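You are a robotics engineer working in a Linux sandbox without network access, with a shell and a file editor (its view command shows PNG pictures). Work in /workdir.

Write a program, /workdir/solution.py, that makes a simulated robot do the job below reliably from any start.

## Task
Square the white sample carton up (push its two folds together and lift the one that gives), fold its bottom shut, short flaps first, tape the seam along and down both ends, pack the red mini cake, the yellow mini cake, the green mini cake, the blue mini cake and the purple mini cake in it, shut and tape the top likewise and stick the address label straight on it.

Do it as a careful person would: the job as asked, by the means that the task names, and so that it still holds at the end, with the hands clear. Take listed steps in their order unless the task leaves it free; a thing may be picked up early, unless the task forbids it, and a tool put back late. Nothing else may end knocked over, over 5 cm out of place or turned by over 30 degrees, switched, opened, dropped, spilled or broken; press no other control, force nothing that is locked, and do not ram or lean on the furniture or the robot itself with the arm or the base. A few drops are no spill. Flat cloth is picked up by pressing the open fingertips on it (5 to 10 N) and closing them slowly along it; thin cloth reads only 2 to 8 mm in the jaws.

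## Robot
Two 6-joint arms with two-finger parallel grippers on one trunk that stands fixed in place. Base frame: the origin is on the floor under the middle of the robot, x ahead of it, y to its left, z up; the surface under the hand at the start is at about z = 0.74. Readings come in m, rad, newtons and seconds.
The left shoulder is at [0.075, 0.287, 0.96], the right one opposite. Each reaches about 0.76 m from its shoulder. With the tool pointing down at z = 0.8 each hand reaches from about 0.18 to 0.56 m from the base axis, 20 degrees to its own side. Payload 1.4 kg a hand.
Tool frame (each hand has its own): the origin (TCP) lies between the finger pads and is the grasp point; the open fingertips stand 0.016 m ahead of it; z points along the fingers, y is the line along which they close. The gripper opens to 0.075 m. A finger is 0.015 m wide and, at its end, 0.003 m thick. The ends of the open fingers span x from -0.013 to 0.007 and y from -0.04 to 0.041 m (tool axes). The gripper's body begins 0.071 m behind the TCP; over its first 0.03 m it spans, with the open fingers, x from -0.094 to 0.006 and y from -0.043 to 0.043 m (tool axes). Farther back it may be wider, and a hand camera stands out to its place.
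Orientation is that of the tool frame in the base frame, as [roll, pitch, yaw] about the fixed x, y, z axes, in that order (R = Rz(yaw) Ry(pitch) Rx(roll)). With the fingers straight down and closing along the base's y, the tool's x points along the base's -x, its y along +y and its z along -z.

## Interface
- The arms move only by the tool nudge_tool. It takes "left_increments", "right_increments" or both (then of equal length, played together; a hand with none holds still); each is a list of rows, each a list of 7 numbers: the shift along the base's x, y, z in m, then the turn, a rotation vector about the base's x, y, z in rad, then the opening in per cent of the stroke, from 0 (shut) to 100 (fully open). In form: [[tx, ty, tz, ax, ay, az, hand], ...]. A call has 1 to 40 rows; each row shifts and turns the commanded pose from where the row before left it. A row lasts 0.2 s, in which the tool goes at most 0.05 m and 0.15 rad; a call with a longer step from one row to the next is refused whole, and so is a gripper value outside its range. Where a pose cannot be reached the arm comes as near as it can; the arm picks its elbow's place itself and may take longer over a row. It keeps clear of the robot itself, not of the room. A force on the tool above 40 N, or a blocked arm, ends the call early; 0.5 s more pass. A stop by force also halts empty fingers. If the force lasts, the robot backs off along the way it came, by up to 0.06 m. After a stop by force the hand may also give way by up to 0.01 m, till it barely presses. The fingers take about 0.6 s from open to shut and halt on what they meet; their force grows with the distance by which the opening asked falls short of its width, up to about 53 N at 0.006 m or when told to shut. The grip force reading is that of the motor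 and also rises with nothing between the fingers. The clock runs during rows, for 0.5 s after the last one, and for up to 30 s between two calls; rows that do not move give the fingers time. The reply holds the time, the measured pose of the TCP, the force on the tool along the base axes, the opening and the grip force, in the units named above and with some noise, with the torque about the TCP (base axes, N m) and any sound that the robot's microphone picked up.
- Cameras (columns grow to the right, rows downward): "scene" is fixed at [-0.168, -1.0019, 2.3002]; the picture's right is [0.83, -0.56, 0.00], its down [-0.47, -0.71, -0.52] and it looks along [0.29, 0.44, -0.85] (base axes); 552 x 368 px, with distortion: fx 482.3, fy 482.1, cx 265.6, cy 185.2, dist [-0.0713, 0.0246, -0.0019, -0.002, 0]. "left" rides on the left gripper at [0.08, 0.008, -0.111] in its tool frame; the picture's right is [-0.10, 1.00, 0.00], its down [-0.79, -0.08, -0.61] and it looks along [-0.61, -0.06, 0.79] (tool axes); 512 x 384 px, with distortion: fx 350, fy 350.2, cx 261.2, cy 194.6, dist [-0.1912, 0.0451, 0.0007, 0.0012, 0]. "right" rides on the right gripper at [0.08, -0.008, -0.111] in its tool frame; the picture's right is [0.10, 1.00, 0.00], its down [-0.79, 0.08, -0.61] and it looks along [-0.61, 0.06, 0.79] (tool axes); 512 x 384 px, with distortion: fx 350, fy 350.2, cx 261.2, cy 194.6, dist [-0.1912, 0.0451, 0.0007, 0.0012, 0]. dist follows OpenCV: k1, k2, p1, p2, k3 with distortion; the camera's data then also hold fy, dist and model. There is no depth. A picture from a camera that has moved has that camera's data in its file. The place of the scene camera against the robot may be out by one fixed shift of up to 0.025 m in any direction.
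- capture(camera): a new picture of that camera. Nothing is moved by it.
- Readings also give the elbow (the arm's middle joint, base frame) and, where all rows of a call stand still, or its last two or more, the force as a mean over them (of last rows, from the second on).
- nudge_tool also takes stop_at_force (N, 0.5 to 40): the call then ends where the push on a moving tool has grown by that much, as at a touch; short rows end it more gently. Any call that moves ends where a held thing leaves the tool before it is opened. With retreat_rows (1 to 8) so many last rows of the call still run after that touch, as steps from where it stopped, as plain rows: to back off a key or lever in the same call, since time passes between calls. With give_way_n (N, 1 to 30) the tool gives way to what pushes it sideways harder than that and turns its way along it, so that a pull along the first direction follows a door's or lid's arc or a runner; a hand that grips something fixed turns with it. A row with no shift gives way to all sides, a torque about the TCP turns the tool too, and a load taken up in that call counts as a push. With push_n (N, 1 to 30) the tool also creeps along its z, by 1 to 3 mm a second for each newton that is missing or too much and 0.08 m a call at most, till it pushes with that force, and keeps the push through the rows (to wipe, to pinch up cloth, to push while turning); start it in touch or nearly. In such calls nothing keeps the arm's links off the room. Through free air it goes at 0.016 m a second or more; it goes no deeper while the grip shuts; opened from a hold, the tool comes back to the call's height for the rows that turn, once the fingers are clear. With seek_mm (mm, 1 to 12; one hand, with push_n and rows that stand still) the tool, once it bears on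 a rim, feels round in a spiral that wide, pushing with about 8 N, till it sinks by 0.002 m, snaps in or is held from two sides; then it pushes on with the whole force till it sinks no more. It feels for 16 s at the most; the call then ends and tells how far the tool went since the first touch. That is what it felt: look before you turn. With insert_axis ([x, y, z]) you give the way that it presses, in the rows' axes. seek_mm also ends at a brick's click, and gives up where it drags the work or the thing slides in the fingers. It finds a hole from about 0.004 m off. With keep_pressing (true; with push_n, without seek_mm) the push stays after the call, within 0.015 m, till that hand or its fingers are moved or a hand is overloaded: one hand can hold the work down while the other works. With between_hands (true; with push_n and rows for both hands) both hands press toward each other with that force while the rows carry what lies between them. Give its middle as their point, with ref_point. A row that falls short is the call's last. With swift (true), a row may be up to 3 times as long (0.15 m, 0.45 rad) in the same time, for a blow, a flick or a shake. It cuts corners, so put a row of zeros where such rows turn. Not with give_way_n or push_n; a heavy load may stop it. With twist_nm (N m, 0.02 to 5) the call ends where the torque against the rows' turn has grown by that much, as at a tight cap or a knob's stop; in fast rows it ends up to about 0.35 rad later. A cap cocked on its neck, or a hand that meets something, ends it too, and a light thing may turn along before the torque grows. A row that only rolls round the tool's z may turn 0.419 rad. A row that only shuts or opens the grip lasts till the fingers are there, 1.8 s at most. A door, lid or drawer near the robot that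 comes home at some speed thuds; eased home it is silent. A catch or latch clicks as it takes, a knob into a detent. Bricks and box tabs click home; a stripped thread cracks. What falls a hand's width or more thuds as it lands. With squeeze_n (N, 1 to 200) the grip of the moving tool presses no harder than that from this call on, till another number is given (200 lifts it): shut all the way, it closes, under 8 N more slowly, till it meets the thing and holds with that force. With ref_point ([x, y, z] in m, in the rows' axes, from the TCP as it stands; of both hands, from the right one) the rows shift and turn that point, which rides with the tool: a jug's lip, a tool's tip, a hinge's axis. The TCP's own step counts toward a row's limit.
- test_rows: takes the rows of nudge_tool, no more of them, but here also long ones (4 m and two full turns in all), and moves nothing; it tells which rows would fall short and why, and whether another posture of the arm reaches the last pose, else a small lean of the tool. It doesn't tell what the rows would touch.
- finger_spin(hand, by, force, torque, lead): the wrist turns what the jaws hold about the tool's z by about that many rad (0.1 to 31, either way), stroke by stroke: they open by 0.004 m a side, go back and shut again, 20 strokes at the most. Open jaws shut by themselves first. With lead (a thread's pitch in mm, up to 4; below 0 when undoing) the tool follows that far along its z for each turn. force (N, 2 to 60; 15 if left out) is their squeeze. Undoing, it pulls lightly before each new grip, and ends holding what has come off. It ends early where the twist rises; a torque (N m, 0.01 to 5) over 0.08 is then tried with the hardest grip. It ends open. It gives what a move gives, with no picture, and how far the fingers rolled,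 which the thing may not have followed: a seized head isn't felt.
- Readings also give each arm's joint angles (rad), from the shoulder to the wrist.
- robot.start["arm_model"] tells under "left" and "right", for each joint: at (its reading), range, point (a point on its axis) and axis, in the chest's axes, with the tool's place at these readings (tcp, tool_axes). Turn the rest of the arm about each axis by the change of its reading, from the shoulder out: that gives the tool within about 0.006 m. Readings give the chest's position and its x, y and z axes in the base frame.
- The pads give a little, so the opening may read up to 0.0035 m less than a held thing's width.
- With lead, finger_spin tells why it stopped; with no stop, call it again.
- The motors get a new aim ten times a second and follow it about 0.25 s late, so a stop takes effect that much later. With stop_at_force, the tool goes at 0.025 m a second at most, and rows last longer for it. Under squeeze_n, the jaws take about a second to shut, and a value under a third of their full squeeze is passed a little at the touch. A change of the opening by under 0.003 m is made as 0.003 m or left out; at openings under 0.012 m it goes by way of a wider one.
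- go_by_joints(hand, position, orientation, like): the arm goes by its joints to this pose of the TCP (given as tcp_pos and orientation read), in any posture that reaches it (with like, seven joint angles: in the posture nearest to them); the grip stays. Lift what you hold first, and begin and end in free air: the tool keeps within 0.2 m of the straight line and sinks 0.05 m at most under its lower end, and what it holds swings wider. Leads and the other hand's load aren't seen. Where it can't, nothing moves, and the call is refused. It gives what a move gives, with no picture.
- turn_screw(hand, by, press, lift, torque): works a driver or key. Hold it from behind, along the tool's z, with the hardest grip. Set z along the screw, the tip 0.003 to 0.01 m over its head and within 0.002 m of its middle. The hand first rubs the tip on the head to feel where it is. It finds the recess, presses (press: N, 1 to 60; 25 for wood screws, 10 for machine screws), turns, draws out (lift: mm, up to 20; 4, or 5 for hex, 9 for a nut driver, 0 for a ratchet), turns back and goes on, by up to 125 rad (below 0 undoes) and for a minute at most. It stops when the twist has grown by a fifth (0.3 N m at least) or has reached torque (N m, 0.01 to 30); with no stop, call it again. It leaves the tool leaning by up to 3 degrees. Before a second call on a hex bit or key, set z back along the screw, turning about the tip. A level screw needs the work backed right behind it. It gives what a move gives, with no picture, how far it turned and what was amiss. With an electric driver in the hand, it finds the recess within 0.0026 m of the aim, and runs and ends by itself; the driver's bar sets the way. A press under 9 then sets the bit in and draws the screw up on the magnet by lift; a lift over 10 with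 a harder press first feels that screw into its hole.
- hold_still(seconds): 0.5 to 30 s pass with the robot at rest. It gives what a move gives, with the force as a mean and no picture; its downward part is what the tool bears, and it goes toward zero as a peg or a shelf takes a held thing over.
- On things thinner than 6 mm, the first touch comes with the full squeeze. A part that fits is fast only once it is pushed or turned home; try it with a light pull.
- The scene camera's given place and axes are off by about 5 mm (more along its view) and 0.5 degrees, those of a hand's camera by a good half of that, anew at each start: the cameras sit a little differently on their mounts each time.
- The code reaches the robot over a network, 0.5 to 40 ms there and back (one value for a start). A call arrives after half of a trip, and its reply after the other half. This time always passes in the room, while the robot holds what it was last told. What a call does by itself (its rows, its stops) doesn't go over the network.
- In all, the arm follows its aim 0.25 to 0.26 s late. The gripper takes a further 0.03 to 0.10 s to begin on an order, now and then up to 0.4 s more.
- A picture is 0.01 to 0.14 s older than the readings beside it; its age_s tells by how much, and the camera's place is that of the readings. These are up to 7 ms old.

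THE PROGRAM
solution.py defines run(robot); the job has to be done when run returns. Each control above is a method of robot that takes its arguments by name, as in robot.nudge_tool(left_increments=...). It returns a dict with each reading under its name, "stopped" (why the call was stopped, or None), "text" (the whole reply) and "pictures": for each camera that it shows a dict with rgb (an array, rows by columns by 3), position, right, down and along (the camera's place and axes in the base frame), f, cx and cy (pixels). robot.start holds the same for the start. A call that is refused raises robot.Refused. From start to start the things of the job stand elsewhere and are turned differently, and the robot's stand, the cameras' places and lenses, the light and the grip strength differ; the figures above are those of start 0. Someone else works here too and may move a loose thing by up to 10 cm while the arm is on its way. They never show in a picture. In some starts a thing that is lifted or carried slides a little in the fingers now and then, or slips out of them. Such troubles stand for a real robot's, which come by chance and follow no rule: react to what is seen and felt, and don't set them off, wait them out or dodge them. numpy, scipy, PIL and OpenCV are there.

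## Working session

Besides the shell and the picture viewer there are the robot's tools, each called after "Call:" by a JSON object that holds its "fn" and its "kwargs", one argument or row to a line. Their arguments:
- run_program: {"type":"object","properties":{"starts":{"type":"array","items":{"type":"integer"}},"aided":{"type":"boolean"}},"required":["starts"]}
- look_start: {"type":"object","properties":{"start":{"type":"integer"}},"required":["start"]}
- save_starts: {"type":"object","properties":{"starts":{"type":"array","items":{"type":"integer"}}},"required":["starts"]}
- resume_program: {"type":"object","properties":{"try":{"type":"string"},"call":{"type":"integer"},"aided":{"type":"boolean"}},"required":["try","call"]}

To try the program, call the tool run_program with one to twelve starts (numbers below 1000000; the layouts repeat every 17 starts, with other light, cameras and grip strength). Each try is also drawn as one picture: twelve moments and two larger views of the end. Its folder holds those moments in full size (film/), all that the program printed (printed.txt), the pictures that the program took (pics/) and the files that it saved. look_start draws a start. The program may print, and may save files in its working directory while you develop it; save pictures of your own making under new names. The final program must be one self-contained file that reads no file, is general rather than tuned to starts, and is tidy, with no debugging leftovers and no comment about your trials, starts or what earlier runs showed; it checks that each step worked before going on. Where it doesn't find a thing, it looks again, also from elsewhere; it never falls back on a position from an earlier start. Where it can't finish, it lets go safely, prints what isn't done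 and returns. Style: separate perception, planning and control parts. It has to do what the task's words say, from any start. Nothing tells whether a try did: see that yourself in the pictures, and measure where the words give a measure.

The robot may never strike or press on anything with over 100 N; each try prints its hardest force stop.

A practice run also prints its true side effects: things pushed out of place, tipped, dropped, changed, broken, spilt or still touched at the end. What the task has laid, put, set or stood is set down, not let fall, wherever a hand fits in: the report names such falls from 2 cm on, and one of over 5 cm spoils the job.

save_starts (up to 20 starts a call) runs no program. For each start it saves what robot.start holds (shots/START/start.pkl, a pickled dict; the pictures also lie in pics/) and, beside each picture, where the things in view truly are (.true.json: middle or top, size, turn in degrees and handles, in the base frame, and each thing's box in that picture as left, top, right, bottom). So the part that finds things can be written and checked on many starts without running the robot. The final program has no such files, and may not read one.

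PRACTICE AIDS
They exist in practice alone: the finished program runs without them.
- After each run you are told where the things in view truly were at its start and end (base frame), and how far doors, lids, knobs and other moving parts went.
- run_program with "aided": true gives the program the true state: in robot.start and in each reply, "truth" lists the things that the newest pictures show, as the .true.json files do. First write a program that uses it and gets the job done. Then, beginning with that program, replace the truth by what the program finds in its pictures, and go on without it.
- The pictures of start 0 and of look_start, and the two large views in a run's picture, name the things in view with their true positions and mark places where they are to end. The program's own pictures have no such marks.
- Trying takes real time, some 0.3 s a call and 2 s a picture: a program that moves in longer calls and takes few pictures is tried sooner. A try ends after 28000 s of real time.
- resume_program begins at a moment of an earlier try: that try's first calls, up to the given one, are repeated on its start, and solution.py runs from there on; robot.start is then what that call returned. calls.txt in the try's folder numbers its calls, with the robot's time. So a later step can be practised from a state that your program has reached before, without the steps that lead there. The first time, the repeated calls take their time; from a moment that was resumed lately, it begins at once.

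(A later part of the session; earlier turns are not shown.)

View /workdir/tmp/p1.png

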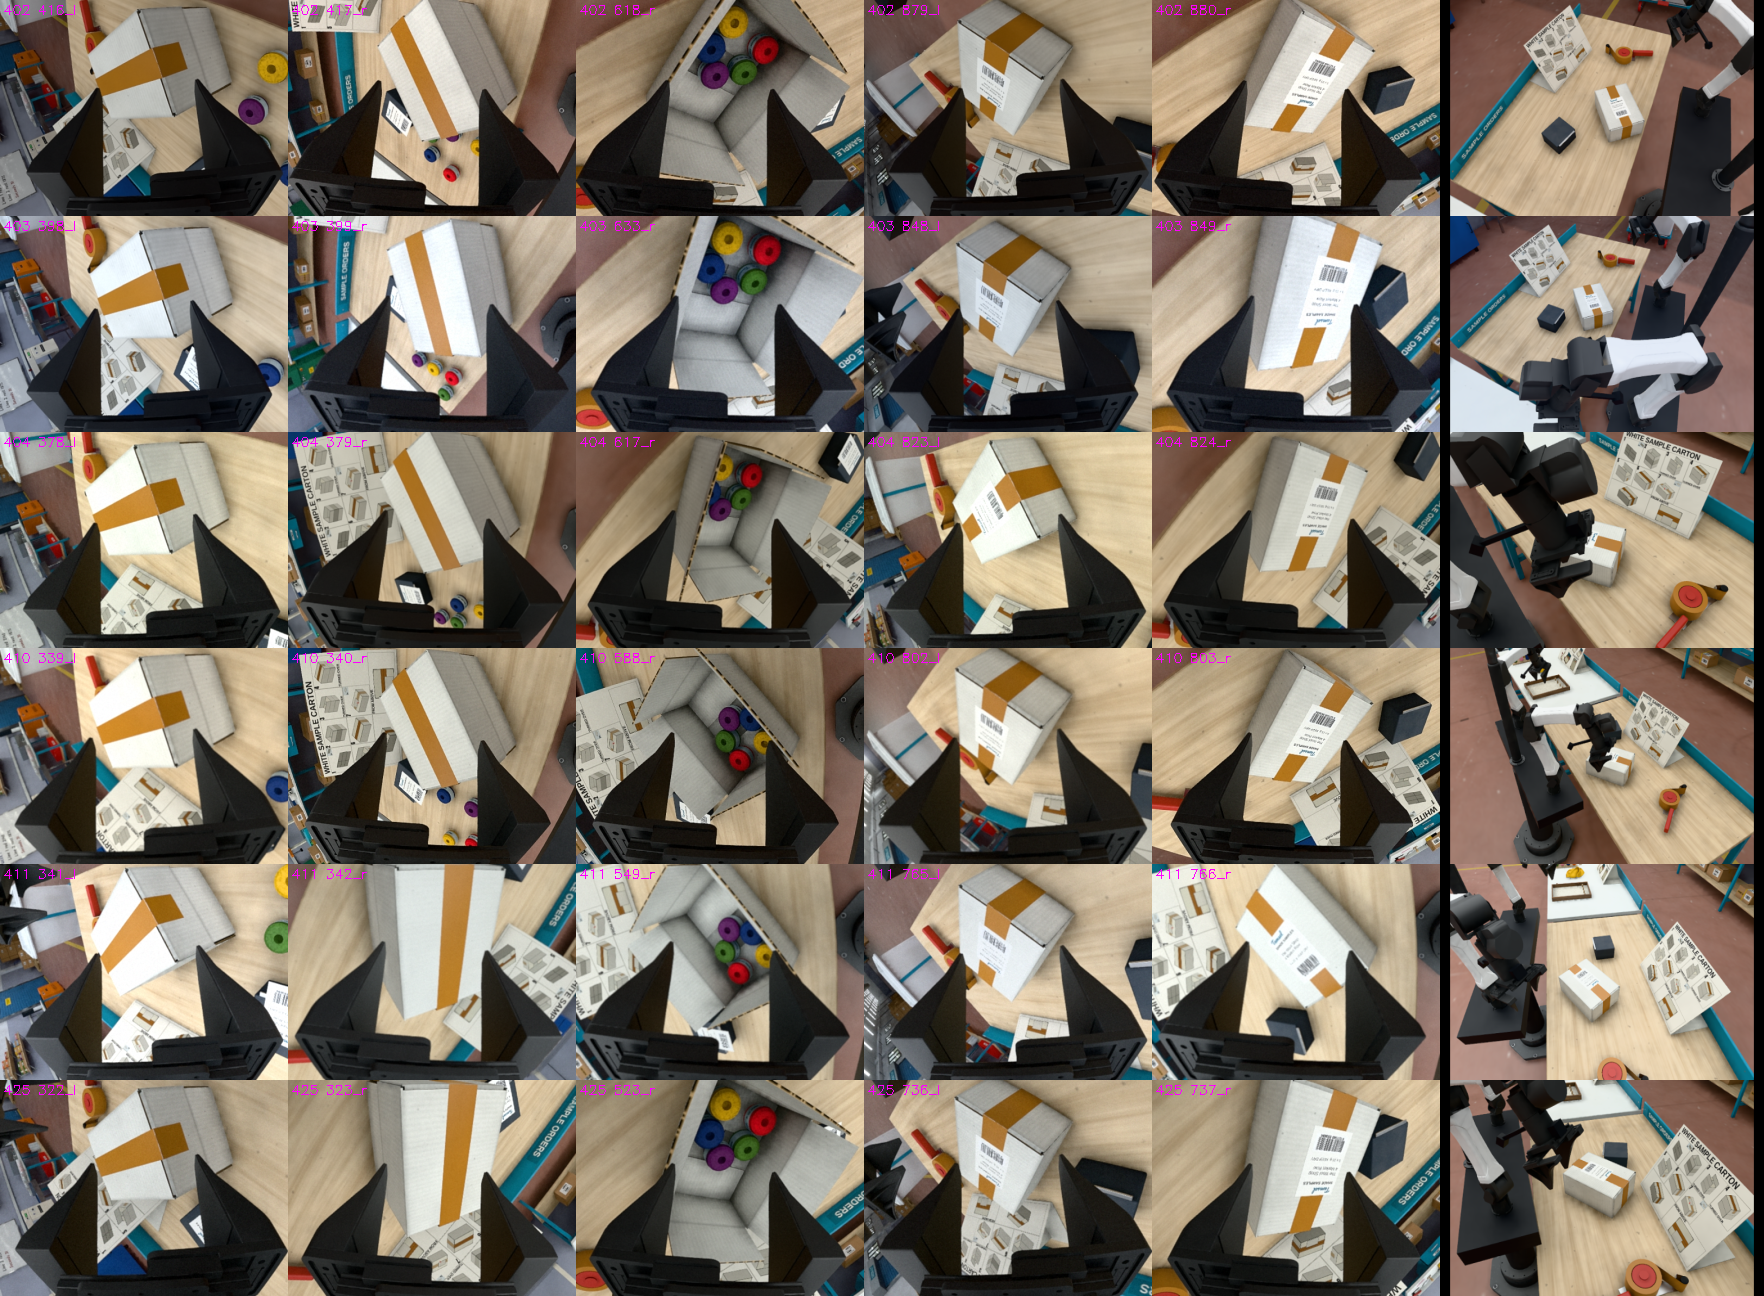

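View /workdir/tmp/p2.png

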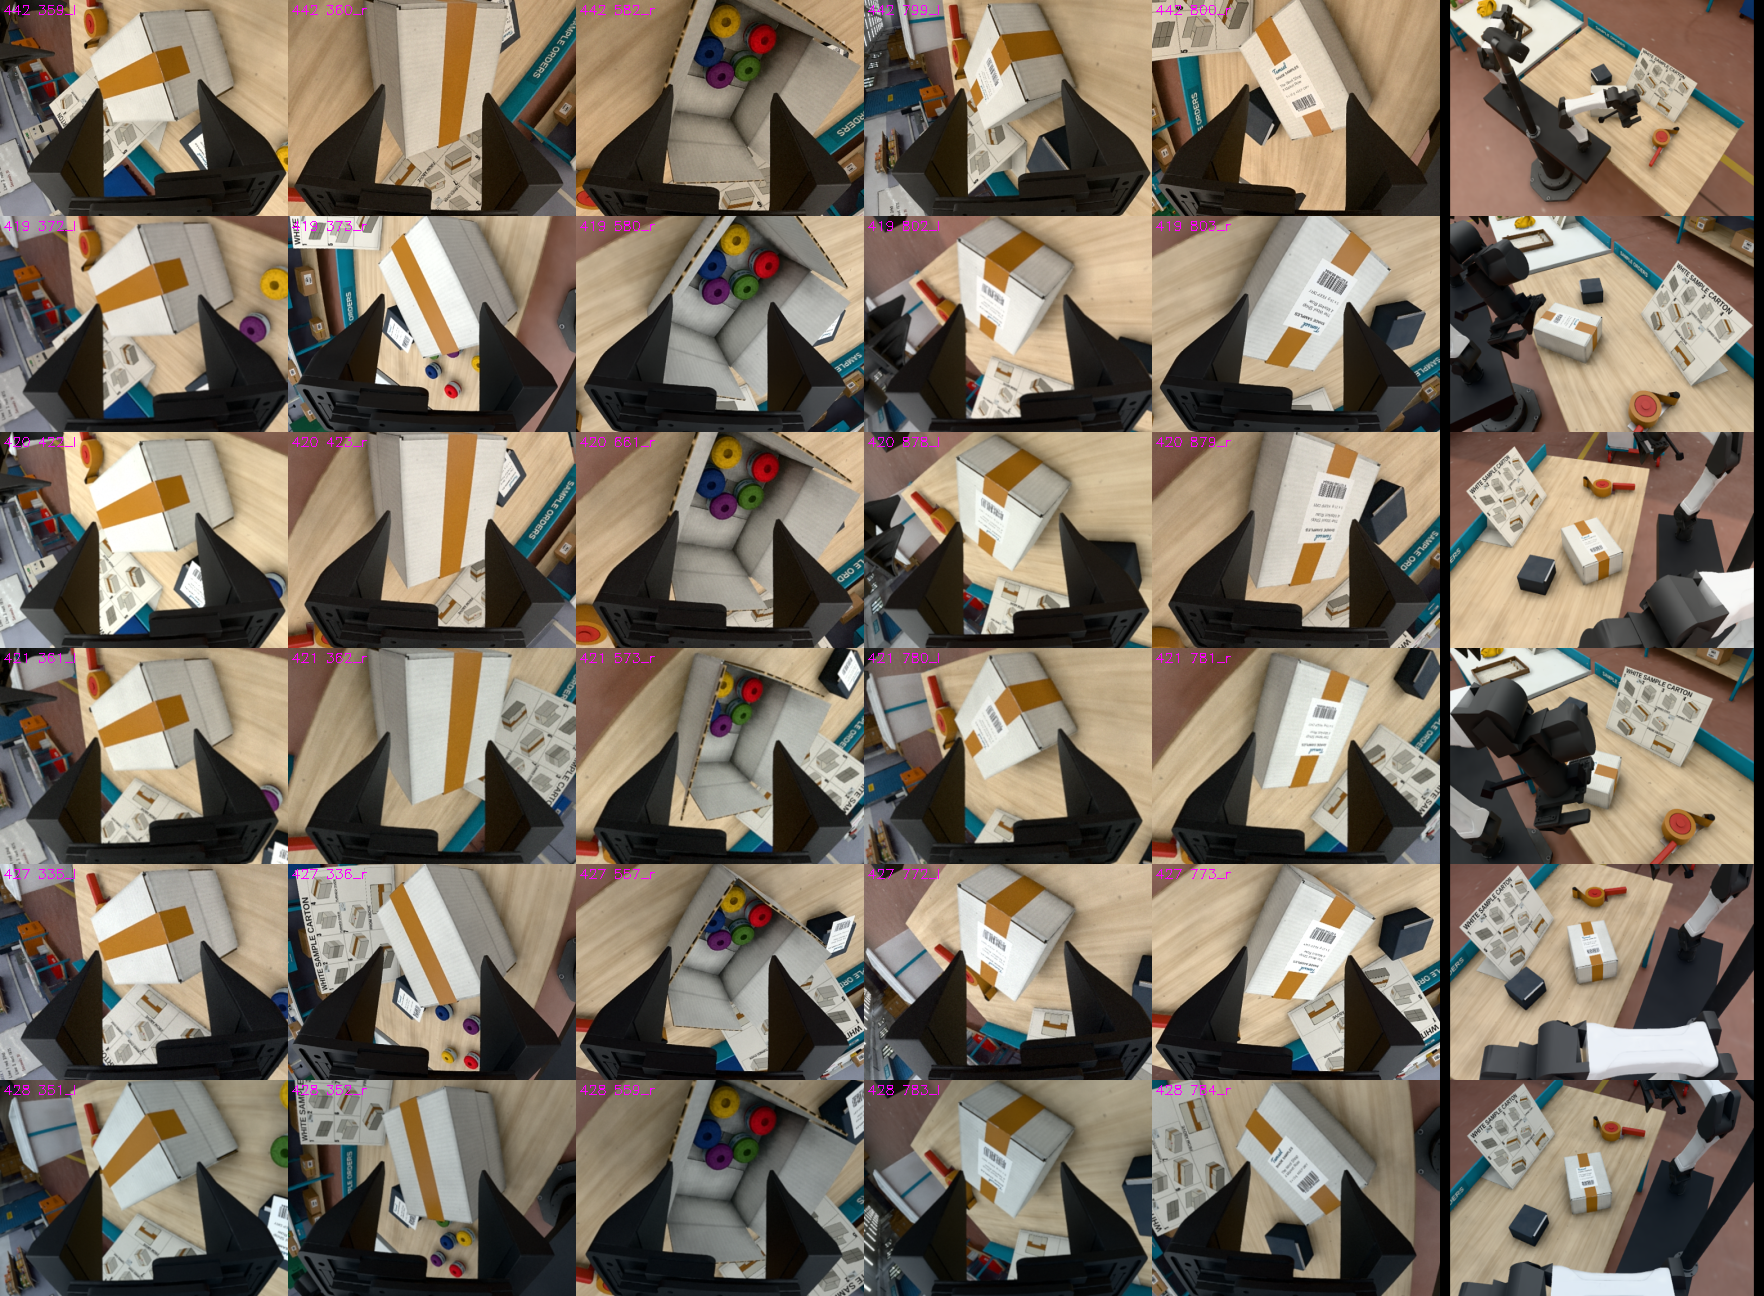

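```bash
cd /workdir/dev; cat sheet.py; for s in 402 420 428; do echo $s; ls /workdir/runs/107_start$s/pics/*.png | xargs -n1 basename | sed 's/.png//; s/_left/l/; s/_right/r/' | tr '\n' ' '; echo; done; sed -n 165,290p worker.py
```

```text
"""sheet.py DIR out cols scale name...: contact sheet of pictures"""
import sys,cv2,numpy as np,glob,os
d,out,cols,sc=sys.argv[1],sys.argv[2],int(sys.argv[3]),float(sys.argv[4])
fs=[f for n in sys.argv[5:] for f in sorted(glob.glob('/workdir/runs/%s/%s*.png'%(d,n if '/' in n else 'pics/'+n)))]
W,H=int(512*sc),int(384*sc); ims=[]
for f in fs:
    im=cv2.resize(cv2.imread(f),(W,H),interpolation=cv2.INTER_AREA); cv2.putText(im,os.path.basename(f)[:-4],(3,14),0,.5,(255,0,255),1); ims.append(im)
ims+=[np.zeros((H,W,3),np.uint8)]*(-len(ims)%cols)
cv2.imwrite('/workdir/tmp/'+out,np.vstack([np.hstack(ims[k:k+cols]) for k in range(0,len(ims),cols)]))
402
000l 000r 000_scene 004l 008l 011l 015l 018l 021l 025l 028l 033r 036r 040r 043r 046r 050r 053r 057r 062l 081r 100r 103r 111r 130l 131r 136l 141r 149l 150r 158l 159r 163l 164r 190l 191r 203l 204r 207r 211r 216r 219r 239l 240r 258l 259r 276l 277r 310l 311r 330l 331r 342l 343r 346r 349r 355r 358r 362l 416l 417r 420r 428l 429r 443l 444r 455l 456r 468l 469r 473r 482r 495l 496r 500r 507r 522l 523r 527r 535r 549l 550r 554l 570r 577r 591l 592r 596r 604r 617l 618r 636l 637r 653l 654r 685l 686r 704l 705r 715l 716r 719r 733l 734r 737r 740r 748r 751r 761r 764r 771r 774r 778l 830l 831r 835r 838l 839r 843l 857l 858r 879l 880r 883r 886r 892r 895r 905r 
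420
000l 000r 000_scene 004l 008l 011l 015l 018l 021l 025l 028l 033r 036r 040r 043r 046r 050r 053r 057r 062l 081l 100l 115l 140l 141r 144l 145r 172l 173r 185l 186r 190r 193r 199r 202r 222l 223r 227l 232r 244l 245r 264l 265r 282l 283r 315l 316r 334l 335r 347l 348r 351r 354r 361r 364r 368l 422l 423r 426r 434l 435r 447l 448r 451l 452r 463l 464r 476l 477r 481r 489r 502l 503r 507l 524r 531r 543l 544r 547r 552r 559r 572l 573r 577l 595r 602r 616l 617r 621l 637r 646r 660l 661r 678l 679r 696l 697r 728l 729r 746l 747r 758l 759r 762r 765r 772r 775r 779l 831l 832r 836r 839l 840r 844l 858l 859r 878l 879r 883r 886r 893r 896r 906r 
428
000l 000r 000_scene 004l 008l 011l 015l 018l 021l 025l 028l 033r 036r 040r 043r 046r 050r 053r 057r 062l 080r 104l 105r 109l 110r 135l 136r 148l 149r 162l 163r 183l 184r 202l 203r 235l 236r 255l 256r 267l 268r 271r 274r 282r 285r 289l 351l 352r 356r 363l 364r 377l 378r 381l 382r 393l 394r 406l 407r 411r 421r 433l 434r 438r 447r 459l 460r 463r 467r 477r 489l 490r 494r 502r 514l 515r 518r 522l 538r 545r 558l 559r 563l 567r 583l 584r 601l 602r 633l 634r 652l 653r 664l 665r 668r 671r 677r 680r 685l 737l 738r 741r 744l 745r 749l 763l 764r 783l 784r 787r 790r 797r 800r 811r 
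        arms.let_go(hand, min(STROKE, max(PINCH_OPENING, arms.width(hand) + 0.01)))
        for T in (raised(drawn_back(here, 0.04), 0.015), raised(drawn_back(here, 0.05), 0.08)):
            if arms.merits(hand, T, without=("carton",), alone=False) > 0:
                arms.go(hand, T)

    def recover(self):
        """After a trouble: stop pressing, put back what the hands still hold, draw them away and look at the carton."""
        arms = self.arms
        arms.follow({hand: [arms.where(hand)] for hand in self.loads or SIDE})
        for hand in list(self.loads):
            if arms.width(hand) < self.loads[hand][1].THICKNESS:
                del self.loads[hand]
            elif self.loads[hand][0] in COLOURS:
                arms.go(hand, raised(arms.where(hand), max(0, TABLE_Z + 0.24 - arms.where(hand)[2, 3])))
        for hand in sorted(SIDE, key=lambda hand: hand not in self.loads):
            with contextlib.suppress(Failure):
                self.put_down(hand) if hand in self.loads else self.withdraw(hand)
        self.park(*(set(SIDE) - set(self.loads)))
        for hand in list(self.loads):
            self.put_down(hand)
        for hand in SIDE:
            arms.grip(hand, STROKE, 1, squeeze_n=200)
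        if "carton" in self.things:
            self.see_carton(self.carton, *self.guesses)

    # ---- loose things --------------------------------------------------------------
    def lift(self, hand, name, grip, height, speed):
        """Raise the named thing, on which the hand has just closed."""
        thing = self.things.pop(name)
        self.loads[hand] = name, thing, grip
        self.arms.take(hand, carried(inv(grip), thing.BALLS), thing.MASS, tf(inv(grip), thing.CENTRE))
        self.go(hand, raised(thing.T @ grip, height), speed=speed)

    def put_down(self, hand, T=None):
        """Set what the hand holds on the table, with the tool at T or else where it was taken."""
        arms, (name, thing, grip) = self.arms, self.loads[hand]
        T = thing.T @ grip if T is None else T
        arms.travel({hand: raised(T, 0.05)}, speed=0.14, turn=0.5)
        self.go(hand, raised(T, 0.015), speed=0.08)
        arms.settle({hand: raised(T, 0.015)}, 0.004, 1)
        self.go(hand, Step(raised(arms.aimed(hand), -0.016), -5 * thing.MASS * EZ, tf(inv(grip), thing.CENTRE)), speed=0.04)
        del self.loads[hand]
        self.things[name] = thing.moved_to(T @ inv(grip))
        arms.let_go(hand, min(STROKE, arms.width(hand) + 0.028))
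        self.go(hand, raised(T, 0.06))
        arms.grip(hand, STROKE, 1, squeeze_n=200)

    def pick_cake(self, hand, name, tilt):
        """Take a cake with the given tilt of the tool."""
        arms, grips = self.arms, cake_grips([CAKE_TILTS[tilt]], CAKE_YAWS)
        for _ in range(3):
            cake = self.things[name]
            swing = np.abs(arms.model[hand].rough_joints(cake.T @ grips) - arms.posture(hand)).max(1)
            grip = best(grips, cake_merits(arms, hand, name, cake.T)[tilt], "take the %s cake" % name, 0.15, -0.005 * swing)
            arms.travel({hand: raised(cake.T @ grip, 0.06)}, CAKE_OPENING)
            if self.still_there(name, hand, 0.015) and not self.note_moved():
                break
        T = self.things[name].T @ grip
        self.go(hand, raised(T, 0.04), raised(T, 0.002), speed=0.08)
        arms.settle({hand: T}, tries=1)
        confirm(arms.where(hand)[2, 3] < T[2, 3] + 0.012, "something is in the way beside the %s cake" % name)
        arms.settle({hand: T}, tries=2)
        arms.grip(hand, 0, 8, squeeze_n=3)
        confirm(0.044 < arms.width(hand) < 0.06, "the %s cake is not in the hand" % name)
        self.lift(hand, name, grip, 0.07, 0.1)

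    def move_cake(self, name, zone, tilts=None):
        """Set a cake on a free spot clear of the zone's points."""
        hand, tilt, there = plan_cake_move(self.arms, name, zone, tilts)
        self.park(OTHER[hand])
        self.pick_cake(hand, name, tilt)
        self.put_down(hand, there)

    def check_seat(self, before, after, grip):
        """The taping grip has to be exact: compare the handle's outlines before and after the lift."""
        confirm(grip is not TAPING_GRIP or (before != after).sum() <= 0.3 * before.sum(), "the tape gun has slid in the fingers")

    def take_gun(self, grip):
        def handle():
            return handle_outline(arms.where("right") @ inv(grip), *self.look(["right"]))

        arms = self.arms
        for _ in range(3):
            gun = self.see("gun", "right", 0.36)
            require(gun_merits(arms, gun, grip[None])[0], "take the tape gun")
            arms.travel({"right": raised(gun.T @ grip, 0.07)}, STROKE)
            if stays(gun, self.look(["right"])):
                break
        self.go("right", Step(raised(gun.T @ grip, 0.05), opening=0.05), gun.T @ grip, speed=0.08)
        arms.settle({"right": gun.T @ grip})
        arms.grip("right", 0, 5)
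        confirm(0.017 < arms.width("right") < 0.031, "the tape gun is not in the hand")
        self.gun_home, before = self.gun_home or gun, handle()
        self.lift("right", "gun", grip, 0.05, 0.05)
        self.check_seat(before, handle(), grip)

    def move_gun(self, places, liking, taping=False):
        """Carry the gun to the best liked of the places that have room."""
        grip, place = plan_gun_move(self.arms, self.things["gun"], places, liking, taping)
        self.take_gun(grip)
        self.put_down("right", place.T @ grip)

    def stage_gun(self):
        """Lay the gun so that the hand can take it for taping."""
        gun = self.known("gun")
        if gun_merits(self.arms, gun, TAPING_GRIP[None])[0] < 0.03:
            places = gun_places((22, 28, 34, 40))
            self.move_gun(places, [-separation(place, self.gun_home or gun) for place in places], True)

    def return_gun(self):
        """Lay the gun back where it was first taken."""
        home = self.gun_home
        if home and separation(self.known("gun"), home) > 0.02:
            nearer = unit((arm_base("right") - home.middle) * vec(1, 1, 0))
            self.move_gun([home.moved_to(shifted(home.T, shift * nearer)) for shift in (0, 0.012, 0.024)], (0, -1, -2))
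            confirm(separation(self.see("gun", "right", 0.36), home) < 0.05, "the tape gun is not back in its place")

    def clear(self, zone):
        """Move the cakes and the gun away from the zone's points, and fetch cakes that the carton would hem in."""
        arms = self.arms
        pushed = [name for name in COLOURS if self.known(name) and clearance(arms, self.carton.points(19), [name]) < 0.003]
        for name in pushed:
            self.see(name, "left", 0.36)
        for name in COLOURS:
            if clearance(arms, zone, [name]) < 0.012 or hemmed_in(arms, name):
                self.move_cake(name, zone)
```

```bash
cd /workdir/dev; ./py sheet.py 107_start428 s428.png 6 0.55 105_ 110_ 136_ 148_ 149_ 162_ 163_ 183_ 184_ 202_ 203_ 236_ 256_ 268_ 364_ 378_ 382_ 394_ 407_ 567_ 584_ 602_ 634_ 653_; ./py sheet.py 107_start420 s420.png 6 0.55 173_ 186_ 193_ 199_ 202_ 222_ 223_ 227_ 232_ 244_ 245_ 264_ 265_ 283_ 316_ 335_ 435_ 448_ 452_ 464_ 477_ 679_ 697_ 729_;  ./py sheet.py 107_start402 s402.png 6 0.55 159_ 164_ 191_ 204_ 211_ 216_ 219_ 239_ 240_ 258_ 259_ 276_ 277_ 311_ 331_ 343_ 429_ 444_ 456_ 469_ 637_ 654_ 686_ 705_
```

```text
(no output)
```

View /workdir/tmp/s428.png

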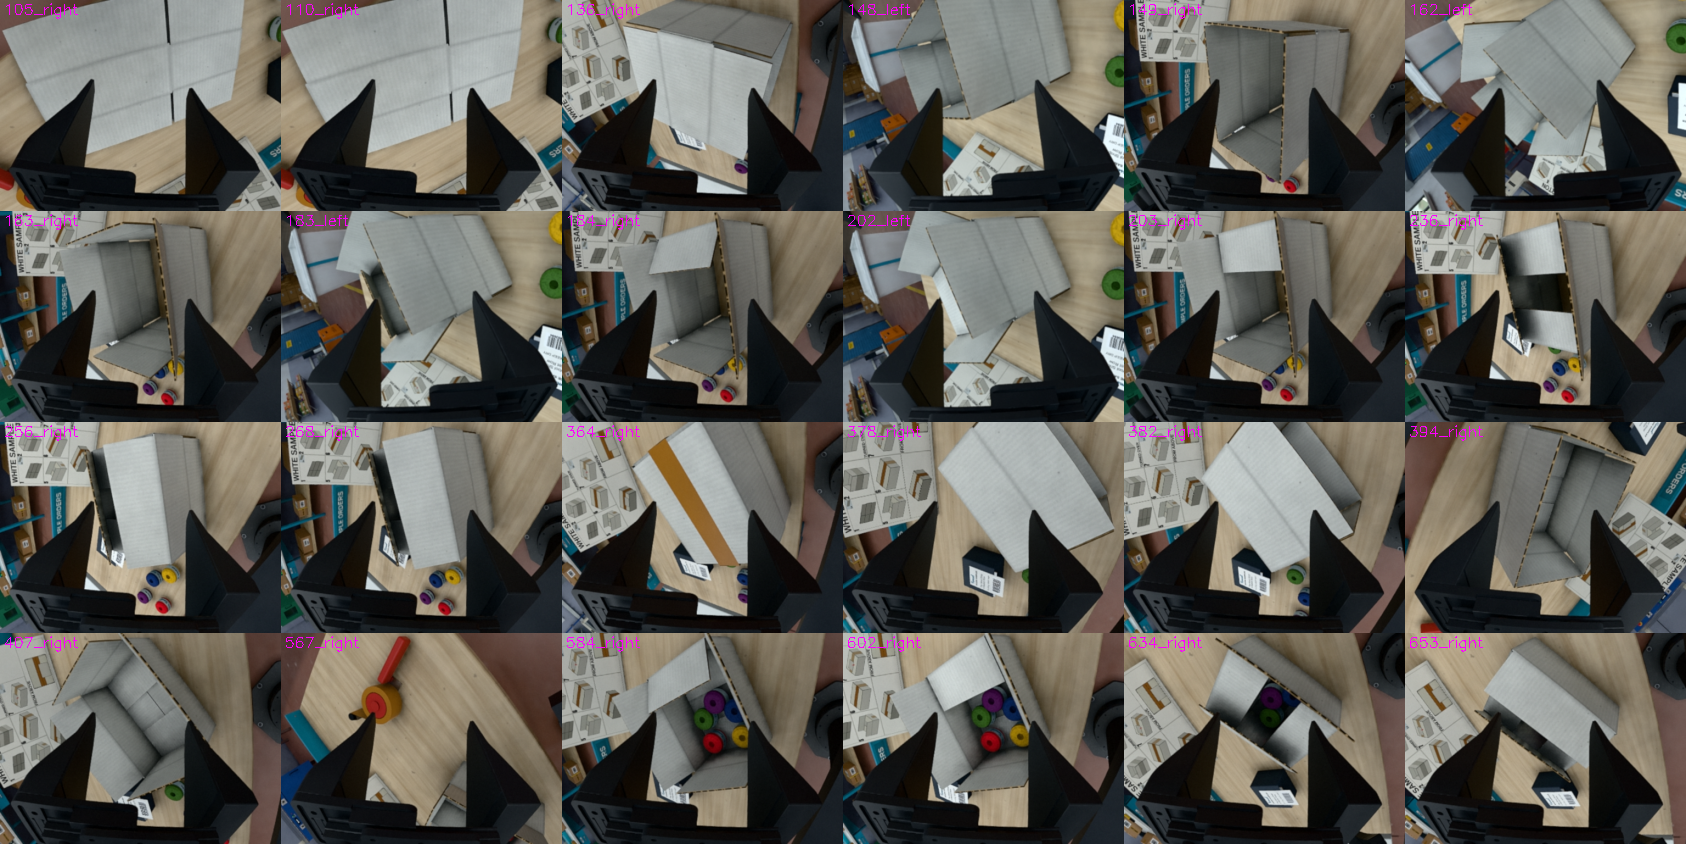

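View /workdir/tmp/s420.png

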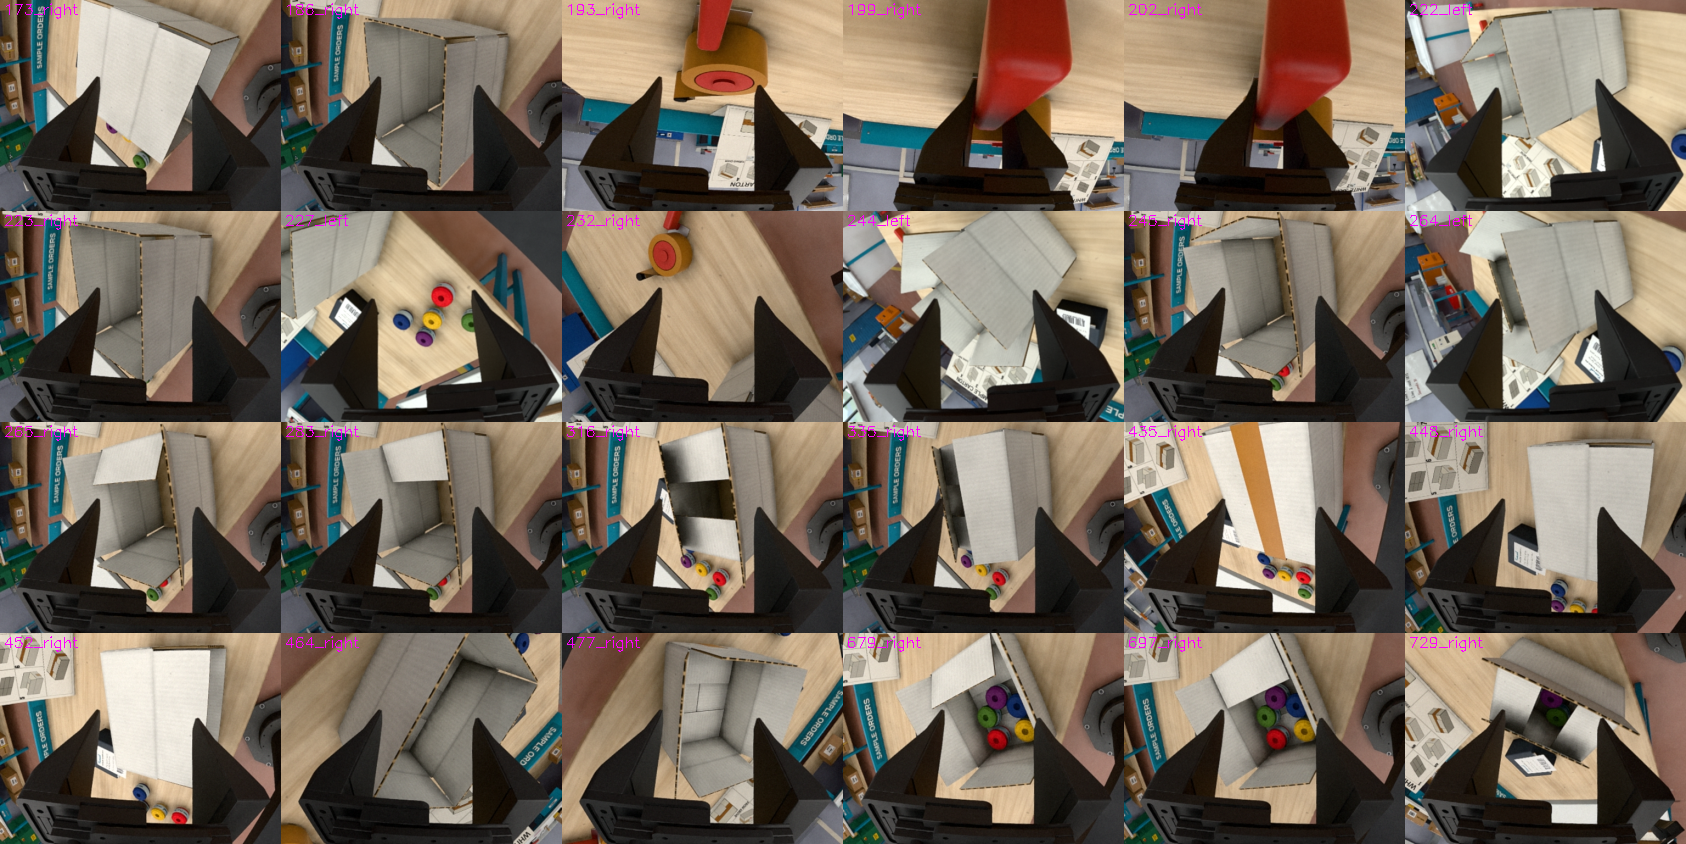

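View /workdir/tmp/s402.png

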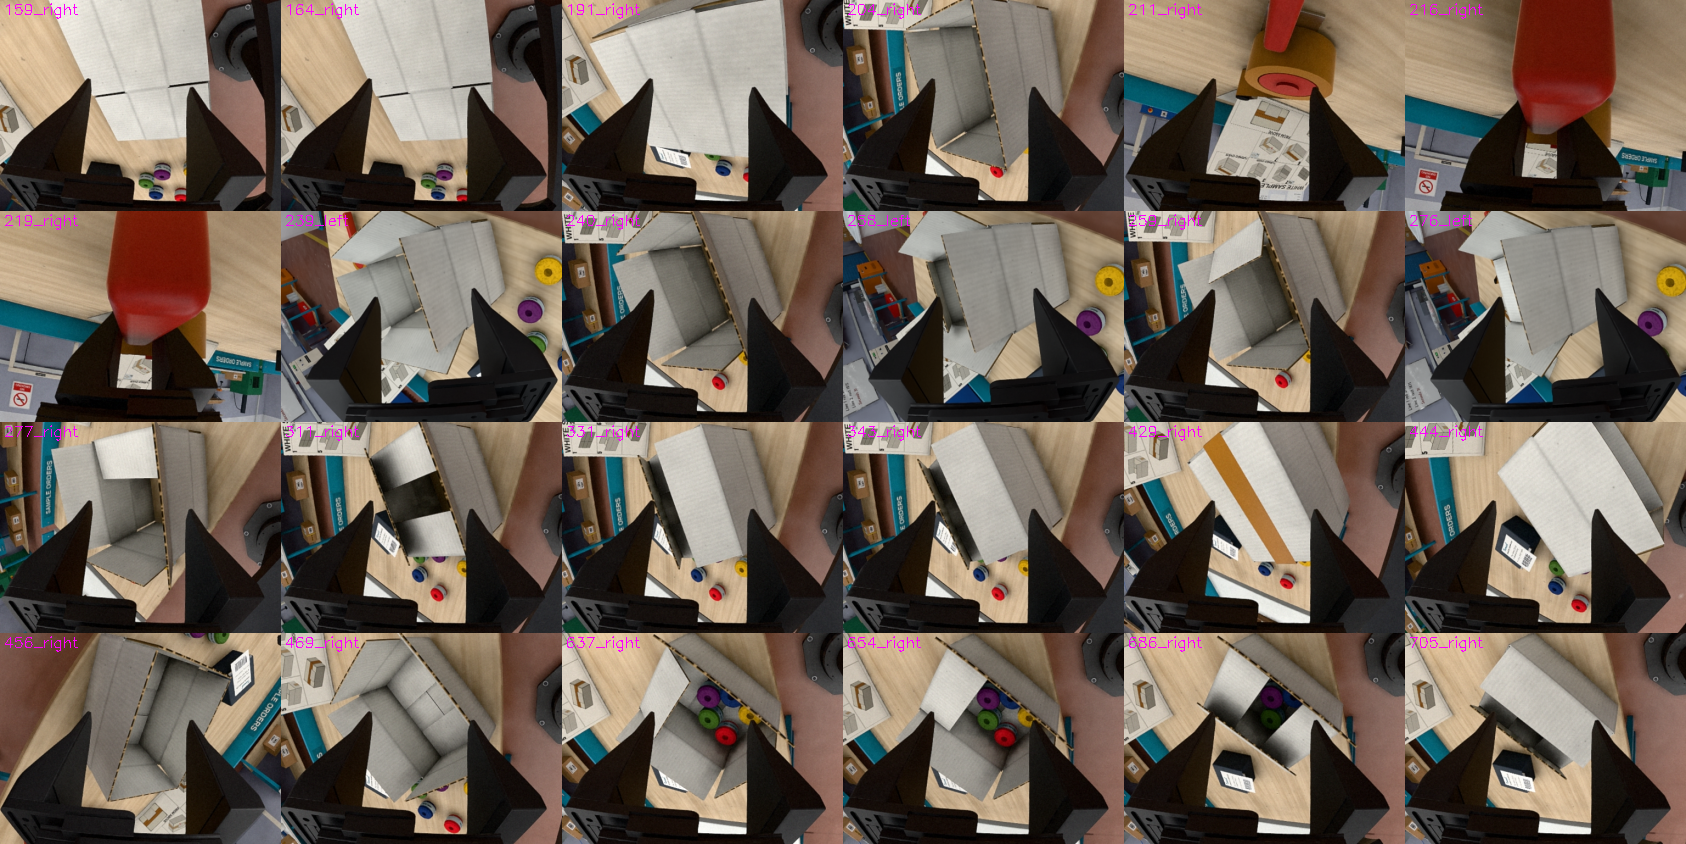

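```bash
cd /workdir/dev; ./py sheet.py 107_start402 a.png 8 0.45 081_ 100_ 103_ 111_ 130_ 131_ 136_ 141_; ./py sheet.py 107_start420 b.png 8 0.45 190_ 202_ 232_ 351_ 646_ 660_ 661_ 637_; ./py sheet.py 107_start428 c.png 8 0.45 515_ 522_ 538_ 545_ 558_ 559_ 563_ 567_; ./py - <<'E'
import cv2,numpy as np
cv2.imwrite('/workdir/tmp/abc.png',np.vstack([cv2.imread('/workdir/tmp/%s.png'%k) for k in 'abc']))
E
cd /workdir/runs; echo 402; sed -n 100,132p 107_start402/calls.txt | tr '\n' ';'; echo; echo 420;  sed -n 188,218p 107_start420/calls.txt | tr '\n' ';'; echo; echo 428; sed -n 505,545p 107_start428/calls.txt | tr '\n' ';'; sed -n 165,200p /workdir/dev/control.py; grep -n "def pack" -A48 /workdir/dev/job.py | head -90; sed -n 505,560p /workdir/dev/job.py
```

```text
402
100 149.5 s nudge_tool;101 150.2 s nudge_tool;102 151.4 s nudge_tool;103 152.4 s nudge_tool;104 155.2 s nudge_tool;105 155.9 s go_by_joints;106 156.7 s go_by_joints;107 157.4 s nudge_tool;108 158.7 s nudge_tool;109 163.8 s nudge_tool;110 164.8 s hold_still;111 164.8 s capture;112 164.8 s capture;113 170.2 s nudge_tool;114 172.9 s nudge_tool;115 173.9 s hold_still;116 173.9 s capture;117 178.6 s nudge_tool;118 181.2 s nudge_tool;119 182.2 s hold_still;120 182.2 s capture;121 187.7 s nudge_tool;122 189.5 s nudge_tool;123 191.2 s nudge_tool;124 192.7 s nudge_tool;125 196.7 s nudge_tool;126 197.7 s hold_still;127 197.7 s capture;128 197.7 s capture;129 205.6 s nudge_tool;130 207.3 s nudge_tool;131 208.8 s nudge_tool;132 210.4 s nudge_tool;
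420
188 289.3 s nudge_tool;189 290.2 s nudge_tool;190 294.9 s nudge_tool;191 295.9 s hold_still;192 295.9 s capture;193 295.9 s capture;194 304.2 s nudge_tool;195 306.4 s nudge_tool;196 307.4 s hold_still;197 307.4 s capture;198 310.5 s nudge_tool;199 313.7 s nudge_tool;200 314.7 s hold_still;201 314.7 s capture;202 320.8 s nudge_tool;203 321.9 s nudge_tool;204 322.6 s nudge_tool;205 324.6 s nudge_tool;206 328.4 s nudge_tool;207 332.9 s hold_still;208 334.6 s nudge_tool;209 335.5 s nudge_tool;210 341.0 s nudge_tool;211 342.0 s hold_still;212 342.0 s capture;213 342.0 s capture;214 348.7 s nudge_tool;215 351.5 s nudge_tool;216 352.6 s nudge_tool;217 353.3 s nudge_tool;218 355.0 s nudge_tool;
428
505 922.3 s nudge_tool;506 923.4 s nudge_tool;507 926.8 s nudge_tool;508 927.9 s hold_still;509 927.9 s capture;510 927.9 s capture;511 933.0 s nudge_tool;512 935.0 s nudge_tool;513 936.1 s hold_still;514 936.1 s capture;515 939.1 s nudge_tool;516 942.2 s nudge_tool;517 943.2 s hold_still;518 943.2 s capture;519 946.7 s nudge_tool;520 947.8 s nudge_tool;521 948.6 s nudge_tool;522 950.3 s nudge_tool;523 952.5 s nudge_tool;524 953.5 s nudge_tool;525 955.0 s nudge_tool;526 956.5 s nudge_tool;527 957.8 s nudge_tool;528 958.8 s nudge_tool;529 959.6 s nudge_tool;530 963.1 s hold_still;531 964.8 s nudge_tool;532 968.3 s nudge_tool;533 969.4 s hold_still;534 969.4 s capture;535 969.4 s capture;536 975.4 s nudge_tool;537 976.7 s nudge_tool;538 977.5 s nudge_tool;539 978.2 s nudge_tool;540 979.9 s nudge_tool;541 980.8 s nudge_tool;542 981.9 s nudge_tool;543 982.9 s nudge_tool;544 984.1 s nudge_tool;545 985.4 s nudge_tool;        self.reading = self.robot.hold_still(seconds=seconds)

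    def settle(self, targets, tolerance=0.0015, tries=3):
        """Make up for the joints' friction till the tools truly stand at their targets."""
        for _ in range(tries):
            errors = {hand: difference(self.where(hand), T) for hand, T in targets.items()}
            off = {hand: d for hand, d in errors.items() if norm(d[:3]) > tolerance or norm(d[3:]) > 10 * tolerance}
            if not off:
                break
            self.follow({hand: [moved(self.aimed(hand), 0.8 * d)] for hand, d in off.items()})

    def track(self, legs, free=np.eye(3), gain=0.6, meanwhile=None, sliding=False, **options):
        """Follow legs of steps, one leg a call, and make up along the free directions for where the tools fall short.
        Another hand may take plain steps meanwhile. If sliding, what is between the fingers may leave them."""
        for leg in legs:
            for hand in leg:
                self.bias[hand] = self.bias[hand] @ np.transpose(free) @ free
            paths = {**{hand: [step.shifted(self.bias[hand]) for step in steps] for hand, steps in leg.items()}, **(meanwhile or {})}
            stop = self.follow(paths, **options)
            if sliding and "left the tool" in str(stop):
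                stop = self.follow(paths, **options)
            if stop:
                raise Failure("an arm was stopped: %s" % stop)
            for hand, steps in leg.items():
                short = tf(steps[-1].T, steps[-1].at) - tf(self.where(hand), steps[-1].at)
                self.bias[hand] = np.clip(self.bias[hand] + gain * (short @ np.transpose(free)) @ free, -0.03, 0.03)
420:    def pack(self, name):
421-        """Set a cake down in the carton with the right hand; one that is out of that hand's reach is fetched nearer first."""
422-        arms = self.arms
423-        if name not in self.things and self.is_packed(name):
424-            return
425-        self.spread()
426-        paths, setting = plan_packing(arms, self.carton, COLOURS.index(name))
427-
428-        def merits():
429-            return np.minimum(setting, cake_merits(arms, "right", name, self.known(name).T).max(1) + 0.04)
430-
431-        enough = min(0.09, setting.max() - 0.02)
432-        if merits().max() < enough:
433-            self.move_cake(name, self.carton.points(), setting > enough)
434-        self.park("left")
435-        tilt = best(range(len(paths)), merits(), "pack the %s cake" % name, 0.2, -0.0002 * np.abs(CAKE_TILTS))
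436-        entry, above, low, there, clear = paths[tilt]
437-        self.pick_cake("right", name, tilt)
438-        self.still_in_place(self.look_inside())
439-        arms.travel({"right": entry}, speed=0.16, turn=0.55)
440-        self.arrive("right", above, speed=0.1)
441-        arms.bias["right"] = (arms.aimed("right") - above)[:3, 3]
442-        arms.track([{"right": [Step(T)]} for T in (low, there, raised(there, -0.004))], speed=0.06)
443-        del self.loads["right"]
444-        arms.let_go("right", 0.066)
445-        self.go("right", clear, entry, speed=0.1)
446-        arms.grip("right", STROKE, 1, squeeze_n=200)
447-        self.see_carton()
448-        confirm(self.is_packed(name), "the %s cake does not show in the carton" % name)
449-
450-    def take_label(self):
451-        """Peel the label off its feeder by its free end, which the slanting fingers bend upward. Returns the tool's pose in the label's frame."""
452-        arms = self.arms
453-        self.known("feeder")
454-        self.drag_to_site(plan_labelling_site, TOP_SPOTS, 6)
455-        self.park("right")
456-        label = self.see("feeder", "left", 0.33).T
457-        confirm(shows_label(label, self.seen), "there is no label on the feeder")
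458-        grip = best(LABEL_GRIPS, label_merits(arms, self.carton), "take the label", 0.15, -0.001 * np.arange(len(LABEL_GRIPS)))
459-        arms.travel({"left": shifted(label @ grip, -0.04 * label[:3, 0])}, 0.035)
460-        self.go("left", label @ grip, speed=0.04)
461-        pinch = raised(label @ grip, Feeder.OVERHANG * abs(grip[0, 1]))
462-        self.arrive("left", pinch, speed=0.04)
463-        self.go("left", pinch)  # takes the strain off the joints, which the closing fingers would shake loose
464-        arms.grip("left", 0, 5)
465-        self.go("left", *[shifted(label @ grip, rise * EZ - back * label[:3, 0]) for rise, back in ((0.018, 0.005), (0.05, 0.03))], speed=0.025)
466-        self.go("left", shifted(label @ grip, 0.14 * EZ - 0.06 * label[:3, 0]), speed=0.06)
467-        confirm(arms.width("left") > 0.0001 or not shows_label(label, self.look(["left"])), "the label has stayed on the feeder")
468-        arms.take("left", carried(inv(grip), balls((-0.03, 0, -0.015), (0.03, 0, -0.055), 0.04, 2)))
        self.see_carton()
        confirm(self.is_labelled(), "the label does not show on the carton")

    # ---- the whole job -------------------------------------------------------------
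    def steps(self):
        return [("find the things", self.survey), ("square the carton up", self.upend), ("fold and tape its bottom", self.close),
                ("turn it over", self.turn_over), *[("pack the %s cake" % name, functools.partial(self.pack, name)) for name in COLOURS],
                ("shut and tape the top", self.close), ("stick the label on", self.stick_label)]

    def attempt(self, step, tries=6):
        """Take a step, again after each trouble, and with smaller margins where there is no room. Returns whether it worked.
        Whatever the trouble is, the hands let go and draw back."""
        self.arms.leeway = 0.0
        for self.retry in range(tries):
            try:
                step()
                return True
            except Exception as trouble:
                print("Trouble: %s." % trouble)
                self.arms.leeway += 0.03 * isinstance(trouble, Cramped)
            try:
                self.recover()
            except Exception as trouble:
                print("Trouble in drawing back: %s." % trouble)
        return False


def run(robot):
    job = Job(robot)
    left_to_do = [what for what, _ in itertools.dropwhile(lambda step: job.attempt(step[1]), job.steps())]
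    for what, step in (("put the tape gun back", job.return_gun), ("draw the hands back", functools.partial(job.park, *SIDE))):
        if not job.attempt(step, 3):
            left_to_do.append(what)
    print("Not done: %s." % "; ".join(left_to_do) if left_to_do else "The carton is packed, taped and labelled.")
```

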